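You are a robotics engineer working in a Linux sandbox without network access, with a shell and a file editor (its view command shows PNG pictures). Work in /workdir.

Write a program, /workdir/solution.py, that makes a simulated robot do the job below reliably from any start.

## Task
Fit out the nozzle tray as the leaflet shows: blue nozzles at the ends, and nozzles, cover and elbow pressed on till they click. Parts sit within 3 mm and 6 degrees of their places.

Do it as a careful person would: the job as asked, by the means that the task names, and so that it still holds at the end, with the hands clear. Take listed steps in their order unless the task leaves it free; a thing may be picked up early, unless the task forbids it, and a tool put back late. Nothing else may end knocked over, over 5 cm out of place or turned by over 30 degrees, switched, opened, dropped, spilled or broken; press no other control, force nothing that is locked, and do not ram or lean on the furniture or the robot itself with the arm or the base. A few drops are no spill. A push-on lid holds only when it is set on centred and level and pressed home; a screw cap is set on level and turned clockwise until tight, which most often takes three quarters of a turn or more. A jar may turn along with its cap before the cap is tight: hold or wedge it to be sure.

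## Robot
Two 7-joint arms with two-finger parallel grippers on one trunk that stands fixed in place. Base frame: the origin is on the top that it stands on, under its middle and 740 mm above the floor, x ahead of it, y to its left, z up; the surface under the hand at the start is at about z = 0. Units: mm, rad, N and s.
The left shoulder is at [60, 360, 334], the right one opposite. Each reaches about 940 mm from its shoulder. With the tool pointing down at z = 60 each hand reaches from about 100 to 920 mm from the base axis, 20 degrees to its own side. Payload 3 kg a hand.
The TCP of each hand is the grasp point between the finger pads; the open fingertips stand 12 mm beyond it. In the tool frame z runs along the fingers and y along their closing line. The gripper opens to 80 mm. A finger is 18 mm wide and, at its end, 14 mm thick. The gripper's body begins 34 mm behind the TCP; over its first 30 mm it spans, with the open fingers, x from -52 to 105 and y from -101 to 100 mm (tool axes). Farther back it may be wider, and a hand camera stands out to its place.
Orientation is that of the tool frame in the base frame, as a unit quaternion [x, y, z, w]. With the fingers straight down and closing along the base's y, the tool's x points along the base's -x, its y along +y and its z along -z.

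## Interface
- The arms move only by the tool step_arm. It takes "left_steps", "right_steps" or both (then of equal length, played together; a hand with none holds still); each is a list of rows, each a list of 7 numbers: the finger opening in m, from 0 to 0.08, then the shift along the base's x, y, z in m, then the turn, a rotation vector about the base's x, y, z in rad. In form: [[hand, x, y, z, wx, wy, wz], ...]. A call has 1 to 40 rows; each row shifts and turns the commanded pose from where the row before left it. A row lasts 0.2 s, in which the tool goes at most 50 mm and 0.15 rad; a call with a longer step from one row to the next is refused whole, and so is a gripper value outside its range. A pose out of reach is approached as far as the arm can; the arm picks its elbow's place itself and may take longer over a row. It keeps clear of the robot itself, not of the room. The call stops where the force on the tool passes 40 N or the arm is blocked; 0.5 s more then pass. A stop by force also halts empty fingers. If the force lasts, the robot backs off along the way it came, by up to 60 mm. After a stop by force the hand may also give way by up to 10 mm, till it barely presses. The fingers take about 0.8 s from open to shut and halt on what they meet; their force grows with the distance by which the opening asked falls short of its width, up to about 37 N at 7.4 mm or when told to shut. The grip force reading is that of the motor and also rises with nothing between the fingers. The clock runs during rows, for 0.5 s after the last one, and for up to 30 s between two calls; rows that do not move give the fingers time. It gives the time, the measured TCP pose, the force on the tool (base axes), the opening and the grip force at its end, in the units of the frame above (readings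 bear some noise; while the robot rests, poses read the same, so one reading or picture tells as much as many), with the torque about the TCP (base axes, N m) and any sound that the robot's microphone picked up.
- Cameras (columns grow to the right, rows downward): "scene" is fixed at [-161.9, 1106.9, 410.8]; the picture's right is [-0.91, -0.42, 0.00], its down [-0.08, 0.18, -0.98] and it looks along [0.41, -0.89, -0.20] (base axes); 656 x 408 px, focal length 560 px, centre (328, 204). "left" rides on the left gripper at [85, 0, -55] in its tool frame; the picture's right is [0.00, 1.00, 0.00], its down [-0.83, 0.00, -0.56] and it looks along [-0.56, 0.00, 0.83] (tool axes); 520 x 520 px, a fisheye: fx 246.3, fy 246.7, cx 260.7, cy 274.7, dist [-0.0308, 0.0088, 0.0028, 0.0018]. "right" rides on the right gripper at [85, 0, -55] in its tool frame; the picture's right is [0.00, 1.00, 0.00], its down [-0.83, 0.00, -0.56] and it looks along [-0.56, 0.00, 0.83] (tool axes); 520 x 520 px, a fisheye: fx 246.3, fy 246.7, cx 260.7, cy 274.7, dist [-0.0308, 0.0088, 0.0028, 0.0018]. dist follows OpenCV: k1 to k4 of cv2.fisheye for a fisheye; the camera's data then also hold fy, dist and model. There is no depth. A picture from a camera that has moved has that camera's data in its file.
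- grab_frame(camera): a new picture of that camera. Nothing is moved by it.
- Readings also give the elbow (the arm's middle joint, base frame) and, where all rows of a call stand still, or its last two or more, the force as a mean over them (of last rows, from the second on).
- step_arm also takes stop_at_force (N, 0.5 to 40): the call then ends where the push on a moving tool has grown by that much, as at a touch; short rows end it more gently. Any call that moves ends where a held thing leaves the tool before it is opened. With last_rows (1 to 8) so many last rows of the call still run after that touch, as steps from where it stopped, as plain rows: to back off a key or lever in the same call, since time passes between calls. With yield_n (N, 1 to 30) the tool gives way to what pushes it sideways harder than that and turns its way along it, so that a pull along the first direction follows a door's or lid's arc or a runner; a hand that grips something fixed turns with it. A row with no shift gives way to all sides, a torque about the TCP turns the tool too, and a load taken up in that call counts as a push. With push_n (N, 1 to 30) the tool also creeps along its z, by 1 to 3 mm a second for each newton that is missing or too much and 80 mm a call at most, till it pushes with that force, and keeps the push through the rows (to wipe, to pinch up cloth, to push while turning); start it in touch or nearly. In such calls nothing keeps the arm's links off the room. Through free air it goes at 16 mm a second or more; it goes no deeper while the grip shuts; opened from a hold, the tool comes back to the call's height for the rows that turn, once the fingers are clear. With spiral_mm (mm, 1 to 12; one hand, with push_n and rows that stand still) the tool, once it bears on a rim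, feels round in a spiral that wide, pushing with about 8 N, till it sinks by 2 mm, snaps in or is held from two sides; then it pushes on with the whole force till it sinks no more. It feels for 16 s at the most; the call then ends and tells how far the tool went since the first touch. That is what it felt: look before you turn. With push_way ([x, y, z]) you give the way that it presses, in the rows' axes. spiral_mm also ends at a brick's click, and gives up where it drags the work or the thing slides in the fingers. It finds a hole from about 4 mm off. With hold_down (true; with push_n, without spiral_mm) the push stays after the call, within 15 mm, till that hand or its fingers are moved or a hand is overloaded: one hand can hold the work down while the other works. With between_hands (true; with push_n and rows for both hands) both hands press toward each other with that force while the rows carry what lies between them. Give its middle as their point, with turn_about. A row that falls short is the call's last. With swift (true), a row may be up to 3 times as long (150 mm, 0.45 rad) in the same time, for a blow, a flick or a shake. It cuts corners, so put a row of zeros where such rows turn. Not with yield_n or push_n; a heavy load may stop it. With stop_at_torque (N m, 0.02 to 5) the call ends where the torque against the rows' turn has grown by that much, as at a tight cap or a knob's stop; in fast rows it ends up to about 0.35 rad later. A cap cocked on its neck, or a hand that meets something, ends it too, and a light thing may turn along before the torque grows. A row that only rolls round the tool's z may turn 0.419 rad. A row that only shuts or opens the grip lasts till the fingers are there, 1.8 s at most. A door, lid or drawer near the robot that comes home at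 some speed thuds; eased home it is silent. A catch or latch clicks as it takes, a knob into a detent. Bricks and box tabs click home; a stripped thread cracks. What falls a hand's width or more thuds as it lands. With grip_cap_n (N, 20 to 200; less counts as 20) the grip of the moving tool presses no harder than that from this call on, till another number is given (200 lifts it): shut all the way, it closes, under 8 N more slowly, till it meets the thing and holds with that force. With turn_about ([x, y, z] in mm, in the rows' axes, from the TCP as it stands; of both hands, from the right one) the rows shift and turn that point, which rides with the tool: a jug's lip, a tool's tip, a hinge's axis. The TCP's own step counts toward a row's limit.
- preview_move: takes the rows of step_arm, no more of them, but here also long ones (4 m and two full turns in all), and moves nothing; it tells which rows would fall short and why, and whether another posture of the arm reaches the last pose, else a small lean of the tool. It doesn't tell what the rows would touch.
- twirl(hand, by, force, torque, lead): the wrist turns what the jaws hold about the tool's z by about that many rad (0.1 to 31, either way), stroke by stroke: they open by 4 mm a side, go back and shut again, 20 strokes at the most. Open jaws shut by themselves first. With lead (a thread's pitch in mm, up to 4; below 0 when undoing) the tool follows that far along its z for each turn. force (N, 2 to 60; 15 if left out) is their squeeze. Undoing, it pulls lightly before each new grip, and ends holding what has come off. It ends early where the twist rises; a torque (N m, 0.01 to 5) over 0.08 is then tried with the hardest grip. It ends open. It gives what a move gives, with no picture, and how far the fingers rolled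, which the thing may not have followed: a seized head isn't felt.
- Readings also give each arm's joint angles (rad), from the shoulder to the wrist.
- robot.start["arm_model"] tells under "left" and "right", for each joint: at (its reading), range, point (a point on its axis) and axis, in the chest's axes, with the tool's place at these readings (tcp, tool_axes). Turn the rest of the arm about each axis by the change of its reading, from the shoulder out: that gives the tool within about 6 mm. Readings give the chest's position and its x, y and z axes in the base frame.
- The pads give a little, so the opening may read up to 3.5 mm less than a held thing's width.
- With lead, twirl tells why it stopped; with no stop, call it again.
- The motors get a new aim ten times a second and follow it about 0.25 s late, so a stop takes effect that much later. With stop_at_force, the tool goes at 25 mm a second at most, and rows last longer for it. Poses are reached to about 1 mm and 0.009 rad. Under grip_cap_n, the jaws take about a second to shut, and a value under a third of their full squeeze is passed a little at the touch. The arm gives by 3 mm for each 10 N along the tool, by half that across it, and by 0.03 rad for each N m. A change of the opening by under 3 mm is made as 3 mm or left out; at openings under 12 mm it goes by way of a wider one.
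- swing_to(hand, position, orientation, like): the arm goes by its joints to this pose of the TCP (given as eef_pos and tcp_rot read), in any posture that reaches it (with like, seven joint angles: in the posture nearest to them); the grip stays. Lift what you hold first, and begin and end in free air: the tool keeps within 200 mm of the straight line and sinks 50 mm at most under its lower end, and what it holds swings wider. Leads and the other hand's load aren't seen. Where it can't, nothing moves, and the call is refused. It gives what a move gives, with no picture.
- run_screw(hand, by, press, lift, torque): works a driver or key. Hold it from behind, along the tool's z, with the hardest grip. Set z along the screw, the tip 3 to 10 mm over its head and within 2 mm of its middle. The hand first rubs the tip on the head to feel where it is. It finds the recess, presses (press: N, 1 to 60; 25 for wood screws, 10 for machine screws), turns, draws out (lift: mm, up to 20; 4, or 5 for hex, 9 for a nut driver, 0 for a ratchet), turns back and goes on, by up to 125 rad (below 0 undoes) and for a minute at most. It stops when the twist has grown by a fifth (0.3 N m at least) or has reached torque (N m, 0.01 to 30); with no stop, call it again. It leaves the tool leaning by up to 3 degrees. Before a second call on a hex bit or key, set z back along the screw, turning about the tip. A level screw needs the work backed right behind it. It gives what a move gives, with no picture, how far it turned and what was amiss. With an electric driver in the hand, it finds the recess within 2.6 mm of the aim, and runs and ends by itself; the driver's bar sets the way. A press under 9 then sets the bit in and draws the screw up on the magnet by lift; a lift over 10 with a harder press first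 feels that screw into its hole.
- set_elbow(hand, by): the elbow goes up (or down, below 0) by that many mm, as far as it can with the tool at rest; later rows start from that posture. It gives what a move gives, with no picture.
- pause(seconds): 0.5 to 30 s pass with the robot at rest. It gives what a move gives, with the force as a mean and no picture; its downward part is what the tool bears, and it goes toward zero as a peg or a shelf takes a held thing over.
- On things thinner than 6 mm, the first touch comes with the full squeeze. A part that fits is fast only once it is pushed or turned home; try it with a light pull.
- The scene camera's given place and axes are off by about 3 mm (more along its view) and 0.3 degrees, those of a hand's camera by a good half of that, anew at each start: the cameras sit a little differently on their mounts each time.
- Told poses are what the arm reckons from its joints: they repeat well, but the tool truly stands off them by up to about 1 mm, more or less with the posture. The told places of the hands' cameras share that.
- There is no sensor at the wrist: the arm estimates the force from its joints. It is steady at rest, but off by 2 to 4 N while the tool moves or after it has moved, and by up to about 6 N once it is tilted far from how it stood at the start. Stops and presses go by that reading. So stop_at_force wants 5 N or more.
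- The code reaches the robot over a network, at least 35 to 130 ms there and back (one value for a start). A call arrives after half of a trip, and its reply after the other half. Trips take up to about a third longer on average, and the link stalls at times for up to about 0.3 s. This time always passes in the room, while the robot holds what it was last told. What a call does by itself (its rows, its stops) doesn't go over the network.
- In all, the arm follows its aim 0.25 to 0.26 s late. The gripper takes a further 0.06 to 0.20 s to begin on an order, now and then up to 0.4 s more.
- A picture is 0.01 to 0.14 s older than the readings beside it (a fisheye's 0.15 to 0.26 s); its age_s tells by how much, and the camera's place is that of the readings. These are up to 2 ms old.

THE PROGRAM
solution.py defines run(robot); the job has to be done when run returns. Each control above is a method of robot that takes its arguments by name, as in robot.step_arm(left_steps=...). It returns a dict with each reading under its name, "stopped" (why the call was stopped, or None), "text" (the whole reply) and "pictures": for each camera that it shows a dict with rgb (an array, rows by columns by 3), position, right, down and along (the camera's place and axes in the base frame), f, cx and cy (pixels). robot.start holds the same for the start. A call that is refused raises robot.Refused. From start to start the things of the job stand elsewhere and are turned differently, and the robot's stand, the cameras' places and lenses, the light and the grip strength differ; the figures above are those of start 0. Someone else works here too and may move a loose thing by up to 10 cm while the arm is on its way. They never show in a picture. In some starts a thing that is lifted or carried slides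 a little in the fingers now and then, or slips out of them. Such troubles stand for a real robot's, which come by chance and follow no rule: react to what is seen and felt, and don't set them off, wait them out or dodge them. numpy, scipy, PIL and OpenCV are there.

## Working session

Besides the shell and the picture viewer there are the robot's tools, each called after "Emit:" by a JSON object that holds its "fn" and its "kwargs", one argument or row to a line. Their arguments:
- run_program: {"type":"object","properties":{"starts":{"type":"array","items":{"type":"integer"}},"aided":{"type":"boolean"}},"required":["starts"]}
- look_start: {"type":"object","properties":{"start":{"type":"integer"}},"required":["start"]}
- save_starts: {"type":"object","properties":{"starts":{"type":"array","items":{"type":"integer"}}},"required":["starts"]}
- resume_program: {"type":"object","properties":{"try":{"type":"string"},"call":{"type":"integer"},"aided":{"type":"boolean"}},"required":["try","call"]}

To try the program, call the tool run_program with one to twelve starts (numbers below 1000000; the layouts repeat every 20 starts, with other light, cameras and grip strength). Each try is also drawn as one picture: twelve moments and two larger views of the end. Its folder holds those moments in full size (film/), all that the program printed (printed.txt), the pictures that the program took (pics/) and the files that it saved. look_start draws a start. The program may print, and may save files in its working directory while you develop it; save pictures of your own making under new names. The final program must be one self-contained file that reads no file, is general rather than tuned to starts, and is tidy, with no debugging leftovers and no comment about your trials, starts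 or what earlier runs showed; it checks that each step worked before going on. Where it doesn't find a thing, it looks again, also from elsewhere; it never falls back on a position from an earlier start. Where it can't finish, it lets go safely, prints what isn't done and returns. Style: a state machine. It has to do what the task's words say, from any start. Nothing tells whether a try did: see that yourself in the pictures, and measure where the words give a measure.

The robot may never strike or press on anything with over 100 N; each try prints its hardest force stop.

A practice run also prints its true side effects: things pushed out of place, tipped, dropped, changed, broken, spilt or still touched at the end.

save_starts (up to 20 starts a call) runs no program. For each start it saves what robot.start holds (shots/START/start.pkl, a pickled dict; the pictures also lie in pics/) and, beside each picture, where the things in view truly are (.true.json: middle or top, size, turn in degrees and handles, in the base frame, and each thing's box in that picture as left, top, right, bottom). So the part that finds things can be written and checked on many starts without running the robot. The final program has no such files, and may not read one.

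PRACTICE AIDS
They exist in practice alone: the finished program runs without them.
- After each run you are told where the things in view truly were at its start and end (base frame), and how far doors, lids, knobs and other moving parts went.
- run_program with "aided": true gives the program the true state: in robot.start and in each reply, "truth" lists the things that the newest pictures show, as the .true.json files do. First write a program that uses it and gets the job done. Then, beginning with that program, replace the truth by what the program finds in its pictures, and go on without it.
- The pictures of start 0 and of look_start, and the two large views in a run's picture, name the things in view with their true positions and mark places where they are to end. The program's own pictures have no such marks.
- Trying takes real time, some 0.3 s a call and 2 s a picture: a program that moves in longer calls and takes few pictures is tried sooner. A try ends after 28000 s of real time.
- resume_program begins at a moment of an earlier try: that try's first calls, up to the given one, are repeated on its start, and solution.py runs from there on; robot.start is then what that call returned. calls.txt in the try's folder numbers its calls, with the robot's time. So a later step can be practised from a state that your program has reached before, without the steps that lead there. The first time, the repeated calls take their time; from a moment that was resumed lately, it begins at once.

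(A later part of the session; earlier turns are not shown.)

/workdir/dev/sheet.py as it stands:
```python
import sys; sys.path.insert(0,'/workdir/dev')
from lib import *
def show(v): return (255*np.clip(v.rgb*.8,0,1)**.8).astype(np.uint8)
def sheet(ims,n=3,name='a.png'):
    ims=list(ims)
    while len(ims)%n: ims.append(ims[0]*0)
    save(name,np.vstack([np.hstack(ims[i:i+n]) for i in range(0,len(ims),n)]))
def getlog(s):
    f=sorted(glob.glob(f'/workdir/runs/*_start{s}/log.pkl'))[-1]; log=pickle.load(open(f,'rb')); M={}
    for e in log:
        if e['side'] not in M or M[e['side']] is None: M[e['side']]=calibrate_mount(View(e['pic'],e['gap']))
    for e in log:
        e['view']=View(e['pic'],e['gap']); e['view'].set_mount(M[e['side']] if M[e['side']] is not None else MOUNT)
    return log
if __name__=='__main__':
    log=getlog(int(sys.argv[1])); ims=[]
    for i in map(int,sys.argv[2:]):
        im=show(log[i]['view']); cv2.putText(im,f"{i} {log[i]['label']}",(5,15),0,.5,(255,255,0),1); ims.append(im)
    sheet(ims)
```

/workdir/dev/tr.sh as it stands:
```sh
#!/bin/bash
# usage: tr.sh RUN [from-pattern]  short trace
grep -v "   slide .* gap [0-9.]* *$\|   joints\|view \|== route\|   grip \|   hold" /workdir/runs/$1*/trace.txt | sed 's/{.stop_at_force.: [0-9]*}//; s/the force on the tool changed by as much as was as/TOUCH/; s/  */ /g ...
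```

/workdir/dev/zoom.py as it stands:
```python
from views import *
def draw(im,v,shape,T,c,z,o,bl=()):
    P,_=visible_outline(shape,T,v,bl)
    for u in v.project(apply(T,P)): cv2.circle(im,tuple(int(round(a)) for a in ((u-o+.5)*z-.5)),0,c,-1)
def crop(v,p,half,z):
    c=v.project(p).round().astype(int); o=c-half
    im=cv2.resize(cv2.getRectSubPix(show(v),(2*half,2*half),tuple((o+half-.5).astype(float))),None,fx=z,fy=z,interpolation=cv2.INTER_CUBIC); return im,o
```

Emit:
{"fn": "run_program", "kwargs": {
  "starts": [20,21,28,33],
  "aided": true
}}

```text
start 20: the program ran to its end; ended at 916 s after 451 calls; force stops 0; side effects: none; picture: runs/040_start20/film.png
truly, at the start (base frame, mm): tray liner middle [440.0, 80.0, 30.0], turned -90.0 degrees; splash cone middle [332.0, -154.0, 23.0], turned 41.0 degrees; white drip nozzle middle [351.0, 245.0, 20.0], turned 82.0 degrees; white drip nozzle middle [312.0, 99.0, 20.0], turned -26.0 degrees; blue drip nozzle middle [371.0, 178.0, 20.0], turned 35.0 degrees; white drip nozzle middle [340.0, 68.0, 28.0], turned -90.0 degrees; white drip nozzle middle [360.0, -76.0, 20.0], turned 59.0 degrees; blue drip nozzle middle [385.0, -7.0, 20.0], turned 105.0 degrees; tray cover middle [440.0, -300.0, 25.0], turned -90.0 degrees; feed elbow middle [331.0, -387.0, 20.0], turned -18.0 degrees; tray leaflet middle [624.0, -110.0, 133.0], turned -91.0 degrees; tray kit board middle [335.0, -110.0, 16.0], turned -90.0 degrees
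truly, at the end (base frame, mm): tray cover middle [251.0, -111.0, 65.0], turned -90.0 degrees; feed elbow middle [251.0, -121.0, 83.0], turned -90.0 degrees
white nozzle: it found no way there; nothing moved
blue nozzle: it found no way there; nothing moved
elbow: it has landed 10 mm above its seat and 0 mm beside it
The tray is fitted out.

start 21: the program ran to its end; ended at 927 s after 487 calls; force stops 0; side effects: none; picture: runs/040_start21/film.png
truly, at the start (base frame, mm): tray liner middle [440.0, 80.0, 30.0], turned -90.0 degrees; splash cone middle [509.0, -21.0, 14.0], turned 89.0 degrees; white drip nozzle middle [355.0, 237.0, 20.0], turned -169.0 degrees; white drip nozzle middle [311.0, 107.0, 20.0], turned 161.0 degrees; blue drip nozzle middle [378.0, 186.0, 20.0], turned 62.0 degrees; white drip nozzle middle [340.0, 68.0, 28.0], turned -90.0 degrees; white drip nozzle middle [388.0, -19.0, 20.0], turned 44.0 degrees; blue drip nozzle middle [366.0, 34.0, 20.0], turned -17.0 degrees; tray cover middle [440.0, -300.0, 25.0], turned -90.0 degrees; feed elbow middle [372.0, -398.0, 20.0], turned 97.0 degrees; tray leaflet middle [620.0, -110.0, 133.0], turned -90.0 degrees; tray kit board middle [335.0, -110.0, 16.0], turned -90.0 degrees; nozzle tray middle [250.0, -110.0, 35.0], turned -90.0 degrees
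truly, at the end (base frame, mm): tray cover middle [251.0, -110.0, 65.0], turned -90.0 degrees; feed elbow middle [251.0, -120.0, 83.0], turned -89.0 degrees
elbow: it has landed 10 mm above its seat and 0 mm beside it
elbow: it has landed 10 mm above its seat and 0 mm beside it
The tray is fitted out.

start 28: the program ran to its end; ended at 623 s after 271 calls; force stops 0; side effects: none; picture: runs/040_start28/film.png
truly, at the start (base frame, mm): tray liner middle [440.0, 80.0, 30.0], turned -90.0 degrees; splash cone middle [383.0, -116.0, 23.0], turned 125.0 degrees; white drip nozzle middle [386.0, 304.0, 8.0], turned -48.0 degrees; white drip nozzle middle [381.0, 115.0, 20.0], turned 117.0 degrees; blue drip nozzle middle [340.0, 156.0, 28.0], turned -90.0 degrees; white drip nozzle middle [340.0, 68.0, 28.0], turned -90.0 degrees; white drip nozzle middle [340.0, -20.0, 28.0], turned -90.0 degrees; blue drip nozzle middle [380.0, 45.0, 20.0], turned -135.0 degrees; tray cover middle [440.0, -300.0, 25.0], turned -90.0 degrees; feed elbow middle [368.0, -325.0, 20.0], turned -82.0 degrees; tray leaflet middle [625.0, -105.0, 133.0], turned -89.0 degrees; tray kit board middle [335.0, -110.0, 16.0], turned -90.0 degrees; nozzle tray middle [250.0, -110.0, 35.0], turned -90.0 degrees
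truly, at the end (base frame, mm): tray liner middle [250.0, -111.0, 40.0], turned 90.0 degrees; splash cone middle [383.0, -116.0, 23.0], turned 125.0 degrees; white drip nozzle middle [250.0, -146.0, 37.0], turned -91.0 degrees; white drip nozzle middle [447.0, 18.0, 27.0], turned 21.0 degrees; blue drip nozzle middle [340.0, 156.0, 28.0], turned -90.0 degrees; white drip nozzle middle [250.0, -30.0, 37.0], turned -45.0 degrees; white drip nozzle middle [250.0, -74.0, 37.0], turned -30.0 degrees; blue drip nozzle middle [379.0, 46.0, 20.0], turned 137.0 degrees; tray cover middle [440.0, -300.0, 25.0], turned -90.0 degrees; feed elbow middle [368.0, -325.0, 20.0], turned -82.0 degrees
white nozzle: the left arm was halted: stopped in row 6 (left hand): the held thing left the tool; the commanded pose is now the measured one
white nozzle: the right arm was halted: stopped in row 7 (right hand): the held thing left the tool; the commanded pose is now the measured one
white nozzle: it is not where it was seen
white nozzle: it is not where it was seen
white nozzle: it is not where it was seen
white nozzle: it is not where it was seen
white nozzle: it is not where it was seen
Not done: white nozzle, blue nozzle, blue nozzle, cone, cover, elbow

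start 33: the program ran to its end; ended at 823 s after 443 calls; force stops 0; side effects: none; picture: runs/040_start33/film.png
truly, at the start (base frame, mm): tray liner middle [440.0, -20.0, 30.0], turned -90.0 degrees; splash cone middle [386.0, -234.0, 23.0], turned 12.0 degrees; white drip nozzle middle [389.0, 133.0, 20.0], turned 0.0 degrees; white drip nozzle middle [379.0, 27.0, 20.0], turned 176.0 degrees; blue drip nozzle middle [340.0, 56.0, 28.0], turned -90.0 degrees; white drip nozzle middle [340.0, -32.0, 28.0], turned -90.0 degrees; white drip nozzle middle [351.0, -189.0, 20.0], turned 174.0 degrees; blue drip nozzle middle [375.0, -52.0, 20.0], turned -115.0 degrees; tray cover middle [469.0, -339.0, 25.0], turned 93.0 degrees; feed elbow middle [355.0, -470.0, 20.0], turned -158.0 degrees; tray leaflet middle [630.0, -206.0, 133.0], turned -89.0 degrees; tray kit board middle [335.0, -210.0, 16.0], turned -90.0 degrees; nozzle tray middle [250.0, -210.0, 35.0], turned -90.0 degrees
truly, at the end (base frame, mm): tray cover middle [251.0, -211.0, 65.0], turned 90.0 degrees; feed elbow middle [251.0, -221.0, 83.0], turned -90.0 degrees
white nozzle: it has landed 11 mm above its seat and 1 mm beside it
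blue nozzle: the left arm was halted: out of reach
The tray is fitted out.
```

View /workdir/runs/040_start20/film.png

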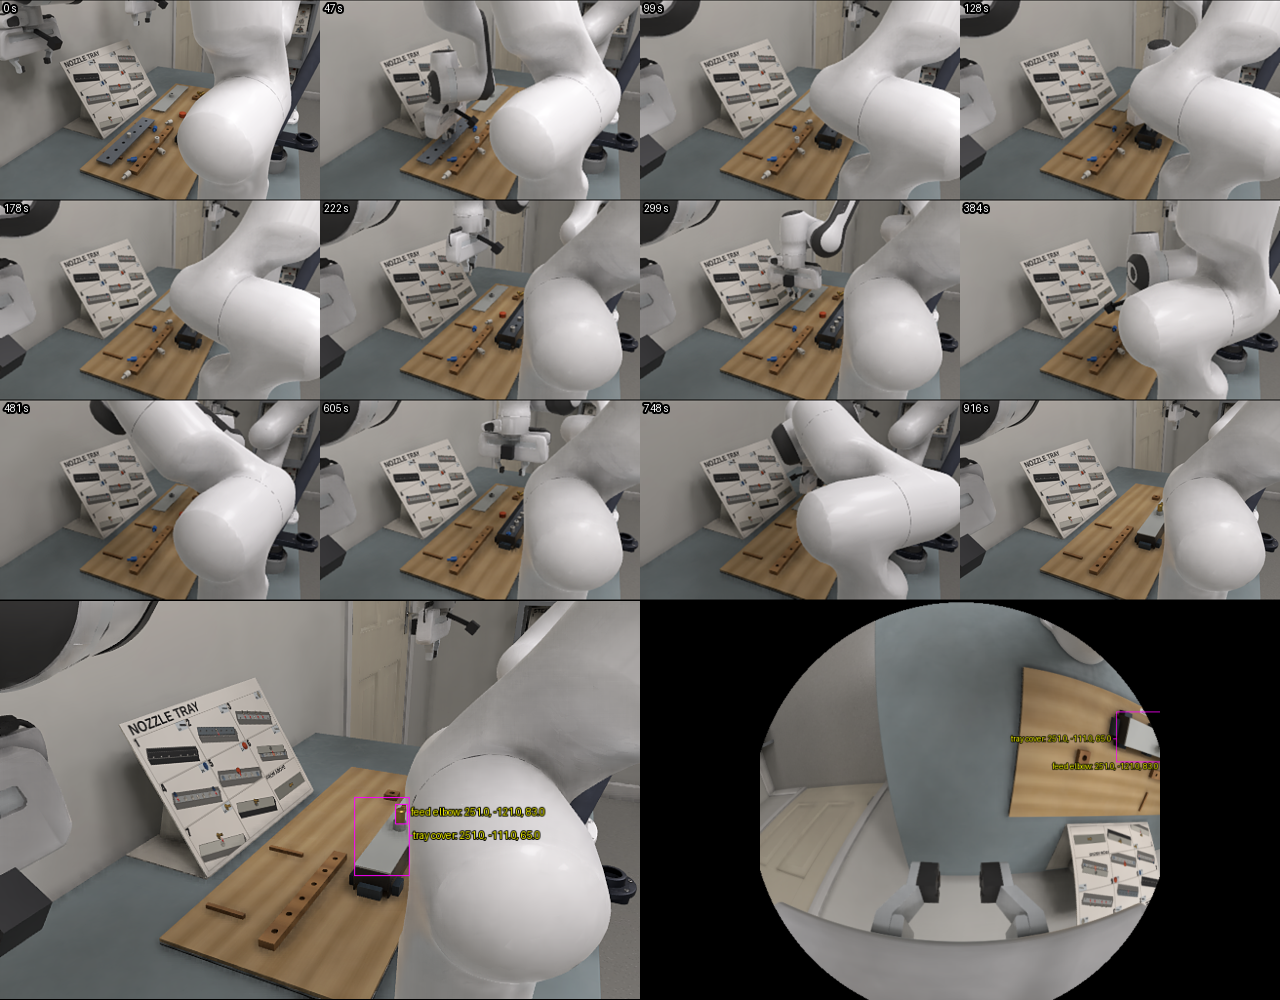

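```bash
cd /workdir; cp -r src /tmp/src_bak2; dev/tr.sh 040_start20 | awk '/\[cone\]/{p=1} p' | head -150
```

```text
== choose [cone] t=694.9 call=325
 part [331. -152.9 22.6] up=True sc=0.87 grip left cost 0.0 w28.0 o40 at [331.1 -153. 32.6] yaw -120 lean 0 room 5.3 cpu 0.2
== inspect [cone] t=694.9 call=325
 part [332.6 -153.2 23. ] up=True sc=0.91 grip left cost 0.0 w28.0 o40 at [332.5 -153.6 33. ] yaw -105 lean 0 room 4.6 cpu 1.7
== approach [cone] t=697.0 call=327
 fit approach cone sup 0.91 at [332.4 -153.5 12. ] d [-0.1 0. -0.5] ERR [0.4 0.6 -0. ] tilt 0.5/0 yaw 0.0/41.0
== pick [cone] t=700.6 call=329
 feel left at [332.4 -154.6 32.7] goal [332.2 -154. 32.5] F [1.8, 0.7, 1.3] gap 40.0 
== present [cone] t=708.0 call=333
 fit find_in_hand cone sup 0.80 at [220. -93.3 101.2] d [0.1 0.1 -0.2] ERR [1. 0.7 0.2] tilt 0.2/0 yaw -104.7/-63.0
 fit find_in_hand cone sup 0.82 at [220. -93.3 101.2] d [0.1 0.1 -0.3] ERR [1. 0.7 0.2] tilt 0.3/0 yaw -104.7/-63.0
 fit find_seat liner sup 0.89 at [252. -109.9 34. ] d [0.4 -0.1 0. ] ERR [1. 1.1 0. ] tilt 0.0/0 yaw -89.9/90.0
 fit find_in_hand cone sup 0.83 at [251.5 -110.5 58.3] d [0. -0. -0.1] ERR [0.5 0.6 0.3] tilt 0.1/0 yaw -105.0/-64.0
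 fit find_in_hand cone sup 0.83 at [251.8 -110.6 58.5] d [0.3 -0.2 0.1] ERR [0.7 0.4 0.5] tilt 0.3/0 yaw -105.0/-64.0
 fit find_seat liner sup 0.88 at [252.1 -109.9 34.2] d [0.1 -0.1 0.2] ERR [1.1 1.1 0.2] tilt 0.0/0 yaw -89.9/90.0
== insert [cone] t=714.9 call=337
 feel left at [251.2 -109.6 69. ] goal [251. -109.4 54.2] F [-1.3, 0.7, 2.4] gap 27.0 TOUCH 
 push left at [251. -110.3 68.1] goal [251. -109.4 67. ] F [1.8, 0.2, 3.5] gap 27.0 
 push left at [251.1 -110.1 66.5] goal [251. -109.4 65. ] F [-0.1, -0.6, 3.6] gap 27.0 
 push left at [251.2 -110.3 65.2] goal [251. -109.4 63. ] F [0.6, 1.2, 6.7] gap 27.0 
 push left at [251.2 -110.3 64. ] goal [251. -109.4 61. ] F [0.6, 0.8, 8.8] gap 27.0 
 push left at [251. -110.4 62.2] goal [251. -109.4 59. ] F [0.2, 0.5, 11.0] gap 27.0 
 push left at [251.1 -110.4 60.7] goal [251. -109.4 57. ] F [0.4, 2.3, 11.6] gap 27.0 
 push left at [251.1 -110.6 59.2] goal [251. -109.4 55. ] F [-0.7, 0.5, 10.3] gap 27.0 
 push left at [250.9 -110.8 57.2] goal [251. -109.4 53. ] F [0.1, 2.6, 12.9] gap 27.0 
 push left at [251.1 -110.6 55.5] goal [251. -109.4 51. ] F [-0.9, 0.4, 13.1] gap 27.0 
 push left at [251.1 -110.5 55.5] goal [251. -109.4 53.7] F [1.5, -1.3, 5.7] gap 27.0 
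 fit find_in_hand cone sup 0.81 at [252. -111.5 34.7] d [-0.1 -0.1 0.2] ERR [0. 0.6 -0.3] tilt 0.2/0 yaw -104.7/-64.0
 fit find_in_hand cone sup 0.86 at [252.6 -111.7 35.2] d [-0.3 0.1 -0.3] ERR [0.6 0.3 0.2] tilt 0.1/0 yaw -104.6/-64.0
== check [cone] t=735.9 call=352
 fit check cone sup 0.84 at [252. -111.4 35.1] d [0.9 -0.4 0.9] ERR [1.1 0.6 0.1] tilt 0.5/0 yaw -104.9/-64.0
== choose [cover] t=737.0 call=354
 part [439.7 -298.7 17.1] up=True sc=0.87 grip left cost 0.8 w24.0 o36 at [439.8 -298.7 37.2] yaw -180 lean 0 room 3.6 cpu 0.0
== inspect [cover] t=737.0 call=354
 part [441.4 -299.1 16.1] up=True sc=0.86 grip left cost 0.9 w24.0 o36 at [441.3 -299.1 36.3] yaw -180 lean 0 room 3.9 cpu 1.9
== approach [cover] t=739.7 call=356
 fit approach cover sup 0.74 at [440.3 -299.3 20.4] d [-0. -0.2 0.1] ERR [0.3 0.7 -2.1] tilt 0.7/0 yaw 90.0/-90.0
== pick [cover] t=743.3 call=358
 feel left at [440.5 -299.8 36.9] goal [440.2 -299.3 36.4] F [2.0, -1.1, 2.2] gap 36.0 
== present [cover] t=750.4 call=362
 fit find_in_hand cover sup 0.91 at [215.9 -108.5 105.8] d [-0. 0. 0.3] ERR [-0.1 0.5 -1.7] tilt 0.2/0 yaw 90.5/-90.0
 fit find_in_hand cover sup 0.91 at [215.9 -108.5 105.8] d [-0. 0. 0.3] ERR [-0.1 0.5 -1.7] tilt 0.2/0 yaw 90.5/-90.0
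 fit find_seat nozzle tray sup 0.78 at [251.2 -109.8 -0.7] d [0.1 -0.1 -0.7] ERR [1.2 0.2 -0.7] tilt 0.1/0 yaw -89.9/-90.0
 fit find_in_hand cover sup 0.91 at [251.4 -110.2 75.2] d [0.1 0. 0. ] ERR [0.4 0.8 -1.3] tilt 0.4/0 yaw 90.2/-90.0
 fit find_in_hand cover sup 0.92 at [251.4 -110.2 75.2] d [0.1 0. 0. ] ERR [0.4 0.8 -1.3] tilt 0.4/0 yaw 90.2/-90.0
 fit find_seat nozzle tray sup 0.80 at [251.3 -109.8 -0.6] d [0.1 -0.1 -0.6] ERR [1.2 0.1 -0.6] tilt 0.2/0 yaw -89.9/-90.0
== slip_in [cover] t=756.3 call=366
== insert [cover] t=761.8 call=367
 feel left at [251.5 -110.4 78.2] goal [251.3 -110. 76.5] F [0.7, 4.9, 9.1] gap 23.3 
 push left at [251.5 -110.4 78.2] goal [251.3 -110. 74.5] F [0.8, 5.4, 10.4] gap 23.3 
 push left at [251.6 -110.4 78.1] goal [251.3 -110. 72.5] F [-0.1, 7.5, 15.9] gap 23.3 
 push left at [251.6 -110.4 78. ] goal [251.3 -110. 70.5] F [-0.8, 9.5, 21.3] gap 23.3 
 push left at [251.1 -110. 77.1] goal [251.3 -110. 68.5] F [-2.0, 10.1, 23.7] gap 23.3 snap 
 push left at [251.1 -109.9 77.1] goal [251.3 -110. 74.4] F [0.1, 4.9, 9.6] gap 23.3 
== press [cover] t=773.4 call=375
 feel left at [251.5 -110.3 89.2] goal [251.1 -110. 85.4] F [1.6, 0.2, 2.6] gap 0.0 TOUCH 
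 push left at [251.5 -110.4 89.2] goal [251.1 -110. 87.2] F [0.9, 2.3, 8.0] gap 0.0 
 push left at [251.6 -110.4 89.2] goal [251.1 -110. 85.2] F [0.1, 4.4, 13.6] gap 0.0 
 push left at [251.6 -110.4 89.2] goal [251.1 -110. 83.2] F [-0.6, 6.6, 19.1] gap 0.0 
 push left at [251.6 -110.4 89.2] goal [251.1 -110. 87.7] F [1.0, 2.3, 8.1] gap 0.0 
== check [cover] t=783.5 call=382
 fit check cover sup 0.88 at [251.1 -109.5 60.7] d [-1. 0.5 -0.7] ERR [0.1 1.5 -1.8] tilt 0.8/0 yaw 90.3/-90.0
== choose [elbow] t=784.5 call=384
 part [329. -388. 20.5] up=False sc=0.76 grip left cost 10.1 M w39.7 o52 at [331.8 -387.4 27.5] yaw -90 lean 15 room 3.5 cpu 1.0
== inspect [elbow] t=784.5 call=384
 part [327.5 -388.4 20.8] up=False sc=0.77 grip left cost 9.9 M w39.7 o52 at [330. -387.8 27.6] yaw -90 lean 15 room 3.7 cpu 2.3
== approach [elbow] t=788.3 call=386
 fit approach elbow sup 0.64 at [324.2 -377.2 20.7] d [0.4 -0.4 0.3] ERR [0.9 1. 1.5] tilt 89.6/90 yaw -17.7/-18.0
== pick [elbow] t=795.4 call=388
 feel left at [328.9 -388.9 28.6] goal [329.1 -388.3 28. ] F [1.9, -1.3, 1.6] gap 50.0 
== lay_down [elbow] t=803.0 call=392
 feel left at [431.5 30. 28.2] goal [431.3 30.9 27.6] F [2.0, -0.5, 1.6] gap 38.4 
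== choose [elbow] t=813.1 call=396
 part [430.1 36.1 21.4] up=False sc=1.00 grip right cost 2.6 w12.0 o24 at [408. 31.4 28.6] yaw -3 lean 0 room 4.0 cpu 0.9
== inspect [elbow] t=813.1 call=396
 part [430.3 28.2 20.5] up=False sc=0.74 grip right cost 4.9 w12.0 o24 at [408.2 23.2 27.2] yaw -2 lean 0 room 4.0 cpu 2.6
== approach [elbow] t=822.3 call=399
 fit approach elbow sup 0.67 at [420.8 22.9 19.8] d [0.1 0.1 0. ] ERR [0.3 1.6 0.5] tilt 88.6/90 yaw 87.3/87.0
== pick [elbow] t=827.0 call=401
 feel right at [409.4 23.4 27.5] goal [409.4 23.5 27.3] F [-0.2, -1.4, 2.6] gap 23.6 
== hand_over [elbow] t=834.1 call=405
 swing left [0.3 -1. -0.9 2.6 -0.8 1.3 -0.1] -> [-1.5 0.7 2.1 2.7 0.1 0.4 -2.6] err [-0. -0.1 -0.1]
 fit hand_over elbow sup 0.81 at [413.1 -47.8 137.4] d [0.5 -0.5 0.7] ERR [1. 0.8 -0.9] tilt 46.1/46 yaw 178.6/177.0
 feel left at [413.2 -32.5 152.9] goal [412.7 -32. 152.7] F [0.5, 2.3, 1.7] gap 34.3 
 swing right [-0.5 -0.7 1.1 2.6 0.7 1.1 -1.5] -> [0.6 -0.4 0. 2.6 0. 0.9 -0.9] err [-0.1 0. -0.5]
 swing left [0.2 -0.1 0.7 2.3 0.1 0.9 -2.3] -> [0.6 -0.1 0.2 2.3 0. 0.9 -2.3] err [-0.6 0.4 0.4]
== present [elbow] t=869.2 call=421
 fit find_in_hand elbow sup 0.84 at [251.2 -143.5 100.7] d [-0.2 -0.1 0.1] ERR [1.1 1.5 -0.3] tilt 0.3/2 yaw -90.6/-91.0
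 fit find_in_hand elbow sup 0.88 at [251.2 -144.6 100.2] d [-0.2 -1.1 -0.5] ERR [1.1 0.5 -0.8] tilt 0.5/2 yaw -90.7/-91.0
 fit find_seat cover sup 0.79 at [251. -109.6 61.2] d [-0.1 -0.2 -0.8] ERR [0. 1.4 -1.3] tilt 0.1/0 yaw -90.0/-90.0
 fit find_in_hand elbow sup 0.84 at [251.2 -109.6 96.3] d [0. -0.1 -0. ] ERR [0.1 1.3 -0.7] tilt 0.3/1 yaw -90.2/-90.0
 fit find_in_hand elbow sup 0.85 at [251.1 -110.6 95.8] d [0. -1. -0.5] ERR [0.1 0.5 -1.2] tilt 0.5/1 yaw -90.2/-90.0
 fit find_seat cover sup 0.82 at [251. -109.6 61.2] d [-0. -0. -0.8] ERR [0. 1.3 -1.3] tilt 0.1/0 yaw -90.0/-90.0
== insert [elbow] t=874.7 call=425
 feel left at [251.2 -109.3 108.1] goal [251.1 -109. 96.9] F [0.4, 0.9, 1.8] gap 17.0 TOUCH 
 !! Trouble it has landed 10 mm above its seat and 0 mm beside it
== recover [elbow] t=878.9 call=427
== present [elbow] t=880.4 call=428
 fit find_in_hand elbow sup 0.84 at [251.3 -144.4 100.2] d [-0. -0.1 0.1] ERR [0.3 1.6 -0.8] tilt 0.3/1 yaw -89.7/-90.0
 fit find_in_hand elbow sup 0.90 at [251.3 -145.1 99.7] d [-0. -0.8 -0.5] ERR [0.4 0.9 -1.4] tilt 0.4/1 yaw -89.8/-90.0
 fit find_seat cover sup 0.78 at [251.1 -109.6 61.3] d [0.1 0.1 -0.7] ERR [0.1 1.4 -1.2] tilt 0.1/0 yaw -90.0/-90.0
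 fit find_in_hand elbow sup 0.83 at [251.5 -109.4 96.4] d [0. -0. -0.] ERR [0.6 1.6 -0.6] tilt 0.3/1 yaw -89.8/-90.0
 fit find_in_hand elbow sup 0.85 at [251.5 -110. 96. ] d [0. -0.6 -0.5] ERR [0.6 1. -1.1] tilt 0.5/1 yaw -89.9/-90.0
 fit find_seat cover sup 0.82 at [251.1 -109.5 61. ] d [0. 0.1 -1. ] ERR [0.1 1.5 -1.5] tilt 0.2/0 yaw -90.0/-90.0
== insert [elbow] t=883.6 call=432
 feel left at [251.3 -109.3 100.1] goal [251.1 -108.8 96.8] F [0.7, 1.1, 1.5] gap 17.0 TOUCH 
 push left at [251.4 -109.4 100. ] goal [251.1 -108.8 98.1] F [0.3, 2.3, 6.1] gap 17.0 
 push left at [251.5 -109.6 99.9] goal [251.1 -108.8 96.1] F [-0.7, 4.3, 11.2] gap 17.0 
 push left at [251.5 -109.7 99.7] goal [251.1 -108.8 94.1] F [-1.6, 6.5, 16.3] gap 17.0 
 push left at [251.3 -109.3 98.7] goal [251.1 -108.8 92.1] F [-1.3, 6.7, 17.6] gap 17.0 snap 
 push left at [251.3 -109.2 98.7] goal [251.1 -108.8 96.2] F [0.0, 3.4, 9.9] gap 17.0 
== press [elbow] t=899.7 call=441
 feel left at [250.9 -110.1 113.5] goal [251.1 -109.6 109. ] F [0.8, 0.3, 3.0] gap 0.0 TOUCH 
 push left at [251. -110.2 113.5] goal [251.1 -109.7 111.5] F [0.3, 2.0, 7.7] gap 0.0 
 push left at [251.1 -110.5 113.4] goal [251.1 -109.7 109.5] F [-0.4, 3.6, 12.7] gap 0.0 
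 push left at [251.4 -110.7 113.2] goal [251.1 -109.7 107.5] F [1.4, 2.6, 16.2] gap 0.0 
 push left at [251.4 -110.6 113.3] goal [251.1 -109.7 111.1] F [2.8, -0.6, 6.8] gap 0.0 
== check [elbow] t=909.7 call=448
 fit check elbow sup 0.87 at [251.1 -110. 76.4] d [0.1 0.5 0.3] ERR [0.1 0.9 -0.8] tilt 0.9/0 yaw -90.0/-90.0
== choose [] t=910.7 call=450
== finish [] t=910.7 call=450
END 916.1 []
```

```bash
cd /workdir; dev/tr.sh 040_start28 | grep -v "push \|fit find_in_hand\|fit find_seat" | awk '/\[white/{p=1} p' | tail -n +55 | head -150
```

```text
== pick [white nozzle] t=252.1 call=124
 feel left at [379.3 114.6 26.7] goal [378.9 114.3 26.1] F [0.0, -1.2, 1.0] gap 42.0 
== lay_down [white nozzle] t=258.9 call=128
 feel left at [442.4 30.1 27.2] goal [441.8 30.2 25.5] F [-1.7, 0.9, 5.1] gap 29.5 
== choose [white nozzle] t=267.6 call=132
 part [442.4 29.8 20. ] up=False sc=1.00 grip right cost 1.2 w8.0 o20 at [426.9 28.7 25.9] yaw 4 lean 0 room 3.9 cpu 0.5
== inspect [white nozzle] t=267.6 call=132
 part [443.7 26.5 19.2] up=False sc=0.86 grip right cost 2.6 w8.0 o20 at [428.2 25.2 27.3] yaw 5 lean 0 room 3.8 cpu 1.7
== approach [white nozzle] t=276.4 call=135
 fit approach drip sup 0.87 at [440.2 26.2 19.1] d [0. 0. 0.] ERR [0.2 -2.5 -0.9] tilt 89.8/90 yaw 94.5/-85.0
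== pick [white nozzle] t=279.8 call=137
 feel right at [428.4 25.7 28. ] goal [428.3 25.3 27.5] F [0.8, -1.2, 1.7] gap 20.0 
== hand_over [white nozzle] t=286.7 call=141
 slide right at [420.3 -10.6 127.9] goal [410. -60. 135.] F [1.3, -1.0, 1.5] gap 0.0 thud the held thing left the tool; the commanded pose i 
 !! Trouble the right arm was halted: stopped in row 7 (right hand): the held thing left the tool; the commanded pose is now the measured one
== recover [white nozzle] t=288.5 call=142
== choose [white nozzle] t=291.2 call=144
 part [390.5 -60. 19.8] up=False sc=0.82 grip right cost 1.3 w8.0 o20 at [376.5 -52.9 25.8] yaw -27 lean 0 room 3.8 cpu 0.6
== inspect [white nozzle] t=291.2 call=144
 part [389.8 -59.8 19.2] up=False sc=0.83 grip right cost 4.3 w8.0 o20 at [375.9 -52.7 27.7] yaw -27 lean 0 room 3.8 cpu 2.5
== approach [white nozzle] t=294.6 call=146
 fit approach drip sup 0.87 at [387.3 -58.4 19.2] d [-0.3 -0.2 -0. ] ERR [1. -1.7 -0.8] tilt 90.5/90 yaw 62.9/-117.0
== pick [white nozzle] t=299.0 call=148
 feel right at [377. -52.8 27.5] goal [376.7 -52.9 27.7] F [0.6, 0.3, 0.7] gap 20.3 
== hand_over [white nozzle] t=305.8 call=152
 swing left [0.3 -0.9 -0.9 2.6 -0.7 1.3 -0.1] -> [-1.3 1. 1.9 2.6 -0.7 0.5 1.1] err [0.1 0.3 -0.4]
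 fit hand_over drip sup 0.86 at [408.2 -46.1 137.6] d [0.4 0.3 -0.3] ERR [-0.9 0. -0.2] tilt 44.4/44 yaw 179.6/47.0
 feel left at [407.5 -32. 151.6] goal [407.9 -32.1 152. ] F [-0.1, 0.1, -0.4] gap 31.5 
 swing right [-0.4 -0.7 1. 2.6 0.7 1.1 -1.4] -> [0.6 -0.4 0. 2.6 0. 0.9 -0.9] err [-0.2 -0.3 -0.1]
 swing left [-0.8 0.3 1.8 2.3 -0.3 0.9 1.1] -> [0.8 -0. 0.1 2.3 0. 0.9 0.9] err [0. -0.2 0.2]
== present [white nozzle] t=342.4 call=168
== insert [white nozzle] t=349.7 call=172
 feel left at [250.2 -145. 59. ] goal [250.4 -144.8 52.7] F [-0.2, 0.3, 1.9] gap 14.8 TOUCH 
== press [white nozzle] t=366.0 call=183
 feel left at [250.2 -145.6 64.1] goal [250. -145.1 60.6] F [-0.1, 2.0, 6.7] gap 0.0 
== check [white nozzle] t=374.6 call=189
 fit check drip sup 0.78 at [249.7 -146.3 33.8] d [-0.3 -0.3 0.2] ERR [-0.3 -0.3 -0.2] tilt 0.7/0 yaw 30.2/-91.0
== choose [white nozzle] t=375.6 call=191
 part [451.2 21.4 19.9] up=False sc=0.63 grip right cost 2.7 w8.0 o20 at [462.5 32.1 25.5] yaw -137 lean 0 room 3.5 cpu 0.7
== inspect [white nozzle] t=375.6 call=191
 part [451.2 21.4 19.9] up=False sc=0.63 grip right cost 2.7 w8.0 o20 at [462.5 32.1 25.5] yaw -137 lean 0 room 3.5 cpu 1.5
== choose [white nozzle] t=389.4 call=194
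 part [451.2 21.4 19.9] up=False sc=0.63 grip right cost 2.7 w8.0 o20 at [462.5 32.1 25.5] yaw -137 lean 0 room 3.5 cpu 0.0
== search [white nozzle] t=389.4 call=194
== choose [white nozzle] t=401.4 call=197
 part [452.8 19. 20. ] up=False sc=0.58 grip right cost 7.2 w8.0 o20 at [468. 22.1 25.8] yaw 11 lean 0 room 3.8 cpu 1.0
== inspect [white nozzle] t=401.4 call=197
 part [452.8 19. 20. ] up=False sc=0.58 grip right cost 7.2 w8.0 o20 at [468. 22.1 25.8] yaw 11 lean 0 room 3.8 cpu 1.1
== choose [white nozzle] t=414.4 call=200
 part [452.8 19. 20. ] up=False sc=0.58 grip right cost 7.2 w8.0 o20 at [468. 22.1 25.8] yaw 11 lean 0 room 3.8 cpu 0.0
== search [white nozzle] t=414.4 call=200
== choose [white nozzle] t=422.3 call=203
 part [451.4 9.6 19.3] up=False sc=0.76 grip right cost 9.0 M w32.2 o44 at [452.3 11.9 28.1] yaw 60 lean 0 room 4.8 cpu 1.6
== inspect [white nozzle] t=422.3 call=203
 !! Trouble it is not where it was seen
== recover [white nozzle] t=433.6 call=206
== choose [white nozzle] t=437.8 call=208
 part [451.4 9.6 19.3] up=False sc=0.76 grip right cost 9.0 M w32.2 o44 at [452.3 11.9 28.1] yaw 60 lean 0 room 4.8 cpu 0.0
== search [white nozzle] t=437.8 call=208
== choose [white nozzle] t=445.7 call=211
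 part [451.4 9.6 19.3] up=False sc=0.76 grip right cost 9.0 M w32.2 o44 at [452.3 11.9 28.1] yaw 60 lean 0 room 4.8 cpu 0.0
== search [white nozzle] t=445.7 call=211
== choose [white nozzle] t=449.9 call=213
 part [444.8 18.9 19.8] up=False sc=0.61 grip right cost 1.2 w8.0 o20 at [429.3 17.6 25.8] yaw 5 lean 0 room 3.8 cpu 0.5
== inspect [white nozzle] t=449.9 call=213
 part [444.8 18.9 19.8] up=False sc=0.61 grip right cost 1.2 w8.0 o20 at [429.3 17.6 25.8] yaw 5 lean 0 room 3.8 cpu 1.1
== choose [white nozzle] t=462.8 call=216
 part [444.8 18.9 19.8] up=False sc=0.61 grip right cost 1.2 w8.0 o20 at [429.3 17.6 25.8] yaw 5 lean 0 room 3.8 cpu 0.0
== search [white nozzle] t=462.8 call=216
== choose [white nozzle] t=470.7 call=219
 part [451.6 9.4 19.4] up=False sc=0.72 grip right cost 9.0 M w32.2 o44 at [452.5 11.7 28.3] yaw 60 lean 0 room 4.8 cpu 1.6
== inspect [white nozzle] t=470.7 call=219
 !! Trouble it is not where it was seen
== recover [white nozzle] t=481.9 call=222
== choose [white nozzle] t=486.1 call=224
 part [451.6 9.4 19.4] up=False sc=0.72 grip right cost 9.0 M w32.2 o44 at [452.5 11.7 28.3] yaw 60 lean 0 room 4.8 cpu 0.0
== search [white nozzle] t=486.1 call=224
== choose [white nozzle] t=493.9 call=227
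 part [453.2 17.5 20.1] up=False sc=0.48 grip left cost 7.2 w8.0 o20 at [468.5 14.4 26.2] yaw -11 lean 0 room 3.9 cpu 1.0
== inspect [white nozzle] t=493.9 call=227
 part [453.2 17.5 20.1] up=False sc=0.48 grip left cost 7.2 w8.0 o20 at [468.5 14.4 26.2] yaw -11 lean 0 room 4.2 cpu 1.2
== choose [white nozzle] t=499.1 call=229
 part [453.2 17.5 20.1] up=False sc=0.48 grip left cost 7.2 w8.0 o20 at [468.5 14.4 26.2] yaw -11 lean 0 room 4.2 cpu 0.0
== search [white nozzle] t=499.1 call=229
== choose [white nozzle] t=502.1 call=231
 part [452.6 18.9 19.9] up=False sc=0.61 grip right cost 7.2 w8.0 o20 at [468. 21.1 25.9] yaw 8 lean 0 room 3.9 cpu 1.0
== inspect [white nozzle] t=502.1 call=231
 part [452.6 18.9 19.9] up=False sc=0.61 grip right cost 7.2 w8.0 o20 at [468. 21.1 25.9] yaw 8 lean 0 room 3.9 cpu 1.1
== choose [white nozzle] t=515.3 call=234
 part [452.6 18.9 19.9] up=False sc=0.61 grip right cost 7.2 w8.0 o20 at [468. 21.1 25.9] yaw 8 lean 0 room 3.9 cpu 0.0
== search [white nozzle] t=515.3 call=234
== choose [white nozzle] t=523.2 call=237
 part [451.2 9.7 19.5] up=False sc=0.71 grip left cost 8.2 M w16.2 o28 at [451.1 9.7 25.3] yaw -60 lean 0 room 3.3 cpu 1.2
== inspect [white nozzle] t=523.2 call=237
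 !! Trouble it is not where it was seen
== recover [white nozzle] t=529.5 call=239
== choose [white nozzle] t=533.5 call=241
 part [451.2 9.7 19.5] up=False sc=0.71 grip left cost 8.2 M w16.2 o28 at [451.1 9.7 25.3] yaw -60 lean 0 room 3.3 cpu 0.0
== search [white nozzle] t=533.5 call=241
== choose [white nozzle] t=536.1 call=243
 part [451.2 9.7 19.5] up=False sc=0.71 grip left cost 8.2 M w16.2 o28 at [451.1 9.7 25.3] yaw -60 lean 0 room 3.3 cpu 0.0
== search [white nozzle] t=536.1 call=243
== choose [white nozzle] t=539.9 call=245
 part [443.5 18.6 19.8] up=False sc=0.58 grip right cost 1.2 w8.0 o20 at [427.9 18.4 25.8] yaw 1 lean 0 room 3.8 cpu 0.7
== inspect [white nozzle] t=539.9 call=245
 part [443.5 18.6 19.8] up=False sc=0.58 grip right cost 1.2 w8.0 o20 at [427.9 18.4 25.8] yaw 1 lean 0 room 3.8 cpu 1.1
== choose [white nozzle] t=553.0 call=248
 part [443.5 18.6 19.8] up=False sc=0.58 grip right cost 1.2 w8.0 o20 at [427.9 18.4 25.8] yaw 1 lean 0 room 3.8 cpu 0.0
== search [white nozzle] t=553.0 call=248
== choose [white nozzle] t=560.9 call=251
 part [450.7 10.8 19.6] up=False sc=0.71 grip right cost 8.5 M w32.2 o44 at [451.6 13.2 25.5] yaw 60 lean 0 room 3.5 cpu 1.2
== inspect [white nozzle] t=560.9 call=251
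 !! Trouble it is not where it was seen
== recover [white nozzle] t=570.7 call=254
== choose [white nozzle] t=574.8 call=256
 part [450.7 10.8 19.6] up=False sc=0.71 grip right cost 8.5 M w32.2 o44 at [451.6 13.2 25.5] yaw 60 lean 0 room 3.5 cpu 0.0
== search [white nozzle] t=574.8 call=256
== choose [white nozzle] t=582.6 call=259
 part [450.7 10.8 19.6] up=False sc=0.71 grip right cost 8.5 M w32.2 o44 at [451.6 13.2 25.5] yaw 60 lean 0 room 3.5 cpu 0.0
== search [white nozzle] t=582.6 call=259
== choose [white nozzle] t=586.4 call=261
 part [444.8 18.3 20. ] up=False sc=0.63 grip right cost 1.2 w8.0 o20 at [429.3 16.2 26. ] yaw 8 lean 0 room 3.9 cpu 0.6
== inspect [white nozzle] t=586.4 call=261
 part [444.8 18.3 20. ] up=False sc=0.63 grip right cost 1.2 w8.0 o20 at [429.3 16.2 26. ] yaw 8 lean 0 room 4.0 cpu 1.1
== choose [white nozzle] t=599.1 call=264
 part [444.8 18.3 20. ] up=False sc=0.63 grip right cost 1.2 w8.0 o20 at [429.3 16.2 26. ] yaw 8 lean 0 room 4.0 cpu 0.0
== search [white nozzle] t=599.1 call=264
== choose [white nozzle] t=607.0 call=267
 part [453.2 7.4 20.3] up=False sc=0.72 grip right cost 8.3 M w32.2 o44 at [454.1 9.7 26.3] yaw 60 lean 0 room 3.8 cpu 1.1
== inspect [white nozzle] t=607.0 call=267
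 !! Trouble it is not where it was seen
== finish [white nozzle] t=616.8 call=270
END 622.6 ['white nozzle', 'blue nozzle', 'blue nozzle', 'cone', 'cover', 'elbow']
```

View /workdir/runs/040_start28/film.png

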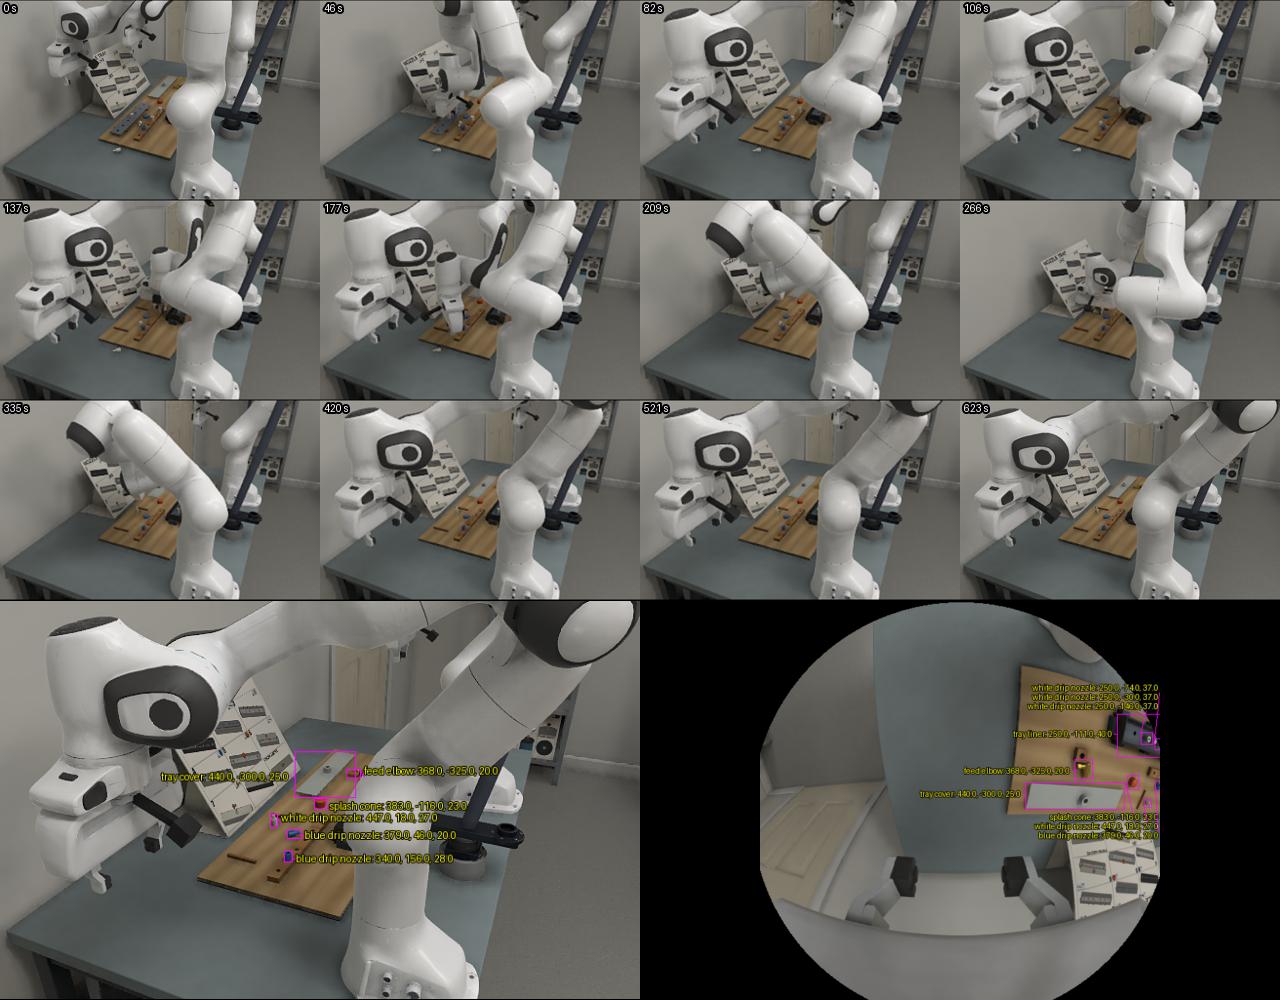

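```bash
cd /workdir; dev/tr.sh 040_start28 | grep -v "push \|fit find_in_hand\|fit find_seat" | awk '/\[white/{p=1} p' | head -55 | tail -32; grep -n "view " runs/040_start28/trace.txt | sed -n '28,50p'; cat dev/z1.py dev/views.py; cat runs/040_start28/calls.txt | sed -n '112,122p;139,144p' | cut -c1-400
```

```text
== present [white nozzle] t=139.9 call=68
== insert [white nozzle] t=145.4 call=72
 feel right at [250.9 -74.8 60.2] goal [250.5 -74.7 53.1] F [2.8, -1.8, 0.6] gap 15.1 TOUCH 
== press [white nozzle] t=160.5 call=82
 feel right at [251.3 -75.1 64.3] goal [250.9 -75.2 60.6] F [3.4, -0.2, 0.5] gap 0.0 TOUCH 
== check [white nozzle] t=170.3 call=89
 fit check drip sup 0.79 at [251.3 -74.3 33.6] d [0.4 -0.2 0. ] ERR [0.3 -1.3 -0.4] tilt 0.3/1 yaw 60.1/-30.0
== choose [white nozzle] t=171.3 call=91
 part [384.2 304.2 7.8] up=False sc=0.73 grip right cost 1.4 w8.0 o20 at [395.5 315. 14. ] yaw -136 lean 0 room 3.9 cpu 1.7
== inspect [white nozzle] t=171.3 call=91
 part [386.4 302. 7.5] up=False sc=0.83 grip right cost 1.3 w8.0 o20 at [397.9 312.6 13.6] yaw -137 lean 0 room 3.6 cpu 1.4
== approach [white nozzle] t=176.6 call=93
 fit approach drip sup 0.80 at [389.5 305. 7.3] d [0.4 0.5 -0.2] ERR [1.2 -1.1 -0.7] tilt 90.5/90 yaw -47.5/-48.0
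== pick [white nozzle] t=179.7 call=95
 feel right at [398.5 312.8 14.1] goal [398.3 313.1 13.4] F [1.6, 0.1, -0.4] gap 19.6 
== hand_over [white nozzle] t=186.8 call=99
 swing left [-1.2 -0.6 0.4 2.7 0.3 1. -1. ] -> [-1.3 1. 1.9 2.6 -0.7 0.5 1.1] err [-0.3 -0.1 -0.1]
 fit hand_over drip sup 0.94 at [408.8 -44.1 140.2] d [-0.8 0.8 0.7] ERR [-1.3 -0. 0.3] tilt 44.4/44 yaw -178.8/105.0
 feel left at [408.4 -30. 154.8] goal [408.6 -30.1 154.5] F [1.5, -0.2, 0.1] gap 31.9 
 swing right [0.3 -0.4 0.4 2.6 0.2 0.9 -1.1] -> [0.6 -0.4 0. 2.6 0. 0.9 -0.9] err [0.1 0.3 0.2]
 swing left [-0.8 0.3 1.8 2.3 -0.3 0.9 1.2] -> [0.8 -0.1 0.1 2.3 0. 0.9 0.9] err [-0.1 0.2 0. ]
== present [white nozzle] t=221.2 call=115
 slide left at [336.7 -66.5 229.8] goal [220.8 -164.7 122. ] F [0.8, -0.1, 1.1] gap 0.0 thud the held thing left the tool; the commanded pose i 
 !! Trouble the left arm was halted: stopped in row 6 (left hand): the held thing left the tool; the commanded pose is now the measured one
== recover [white nozzle] t=223.2 call=116
== choose [white nozzle] t=225.9 call=118
 part [380.4 112.2 20.2] up=False sc=0.79 grip right cost 7.8 M w32.2 o44 at [380.4 112.1 26.2] yaw -180 lean 0 room 4.2 cpu 1.0
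== inspect [white nozzle] t=225.9 call=118
 part [380.8 112.1 20.3] up=False sc=0.85 grip left cost 7.9 M w30.3 o42 at [380.6 112.6 26.3] yaw -160 lean 0 room 4.3 cpu 1.8
== approach [white nozzle] t=237.9 call=121
 fit approach drip sup 0.90 at [377.9 117.2 20.1] d [0.3 -0.3 -0.2] ERR [-1.1 0.4 0.1] tilt 89.7/90 yaw 19.2/-161.0
== pick [white nozzle] t=252.1 call=124
236:   view 27 right approach tool [427.6  25.3  70.1] aimerr [-0.5  0.   0.5]
255:   view 28 right inspect tool [444.9 -87.3 104.8] aimerr [ 0.6 -0.2 -0.2]
259:   view 29 right approach tool [376.  -52.5  69.2] aimerr [ 0.1  0.2 -0.4]
272:   view 30 left hand_over tool [409.3  -9.8 175.3] aimerr [-0.5  0.1  0.3]
288:   view 31 left present tool [ 220.3 -164.9  121.7] aimerr [-0.5 -0.2 -0.3]
295:   view 32 left present tool [ 250.4 -145.2   73.4] aimerr [-0.  -0.3 -0.1]
322:   view 33 left check tool [ 249.5 -145.   100.6] aimerr [-0.4  0.   0.5]
329:   view 34 right inspect tool [391.9   7.2 105.3] aimerr [-0.3 -0.4  0.1]
336:   view 35 left look_over tool [378.8  -0.1 190.7] aimerr [-0.9 -0.1  0.4]
342:   view 36 right inspect tool [510.9  29.9 104.6] aimerr [-0.6 -0.6 -0.3]
349:   view 37 left look_over tool [379.4 249.9 190.9] aimerr [-0.5 -0.   0.8]
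355:   view 38 right inspect tool [480.6  61.  105.8] aimerr [-0.6 -0.4  0.6]
365:   view 39 left look_over tool [511.    9.8 189.8] aimerr [-0.4  0.2 -0.1]
370:   view 40 left look_over tool [379.9   0.  189.8] aimerr [-0.1  0.1 -0.2]
376:   view 41 right inspect tool [504.6  23.8 106. ] aimerr [0.  0.1 0.7]
383:   view 42 left look_over tool [379.5 249.5 189.7] aimerr [-0.3 -0.4 -0.2]
389:   view 43 right inspect tool [481.5  60.5 106.3] aimerr [-0.2 -0.7  0.5]
399:   view 44 left look_over tool [512.    8.7 190. ] aimerr [ 0.3 -0.5 -0. ]
404:   view 45 left inspect tool [511.9   4.7 105.2] aimerr [-0.  -0.5  0.1]
410:   view 46 left look_over tool [380.1   0.1 190.2] aimerr [-0.   0.1  0.2]
416:   view 47 right inspect tool [512.7  26.6 104.7] aimerr [ 0.5 -0.6 -0.3]
423:   view 48 left look_over tool [380.7 250.  190.3] aimerr [0.5 0.  0.3]
428:   view 49 left inspect tool [481.1 -41.6 104.6] aimerr [ 0.   0.4 -0.3]
from zoom import *
# usage: z1.py RUN half zoom views...   part overlay (held or at part.T)
L=getviews(sys.argv[1]); half,z=int(sys.argv[2]),int(sys.argv[3]); top=[];bot=[]
for i in map(int,sys.argv[4:]):
    e=L[i]; v=mk(e); k=KINDS[e['part'][0]]; T=v.tool@e['hold'] if e['hold'] is not None and e['label']!='hand_over' else e['part'][1]
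    if e['label']=='hand_over': T=v.tool@shift(z=32+k.top[0])@turn(EY,180)
    im,o=crop(v,apply(T,k.points.mean(0)),half,z); top.append(im.copy()); draw(im,v,k.shape,T,(255,0,255),z,o,own_hand(v)); bot.append(im)
sheet(top+bot,len(top))
from sheet import *
def getviews(run):
    f=open(glob.glob(f'/workdir/runs/{run}*/views.pkl')[-1],'rb'); L=[]
    while True:
        try: e=pickle.load(f)
        except EOFError: return L
        L.append(e)
def mk(e):
    v=View(e['pic'],e['gap'])
    if e['mount'] is not None: v.set_mount(e['mount'])
    return v
def rect(v,T,w,h,s,gam=.5):
    a,b=np.meshgrid((np.arange(int(w*s))-w*s/2)/s,-(np.arange(int(h*s))-h*s/2)/s)
    P=apply(T,np.stack([a,b,0*a],-1)); return (255*np.clip(v.sample(v.project(P))*.8,0,1)**gam).astype(np.uint8)
KINDS={k.name:k for k in PARTS}
def overlay(e,v=None):
    v=v or mk(e); im=cv2.resize(show(v),None,fx=2,fy=2,interpolation=cv2.INTER_CUBIC)
    def dr(shape,T,c):
        P,_=visible_outline(shape,T,v)
        for u in v.project(apply(T,P)): cv2.circle(im,tuple(int(round(2*a+.5)) for a in u),0,c,-1)
    for n,T,_ in e['loose'] or []: dr(KINDS[n].shape,T,(0,255,0))
    if e['hold'] is not None: dr(KINDS[e['part'][0]].shape,v.tool@e['hold'],(255,0,255))
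    return im
if __name__=='__main__':
    L=getviews(sys.argv[1]); ims=[]
    for i in map(int,sys.argv[2:]):
        im=show(mk(L[i])); cv2.putText(im,f"{i} {L[i]['side']} {L[i]['label']}",(5,15),0,.5,(255,255,0),1); ims.append(im[:440])
    sheet(ims,min(3,len(ims)))
112 213.9 s step_arm
113 215.9 s step_arm
114 217.3 s step_arm
115 221.2 s swing_to
116 223.2 s step_arm
117 224.2 s step_arm
118 225.9 s step_arm
119 231.1 s step_arm
120 237.9 s step_arm
121 237.9 s grab_frame
122 246.5 s step_arm
139 284.1 s step_arm
140 285.3 s step_arm
141 286.7 s step_arm
142 288.5 s step_arm
143 289.5 s step_arm
144 291.2 s step_arm
```

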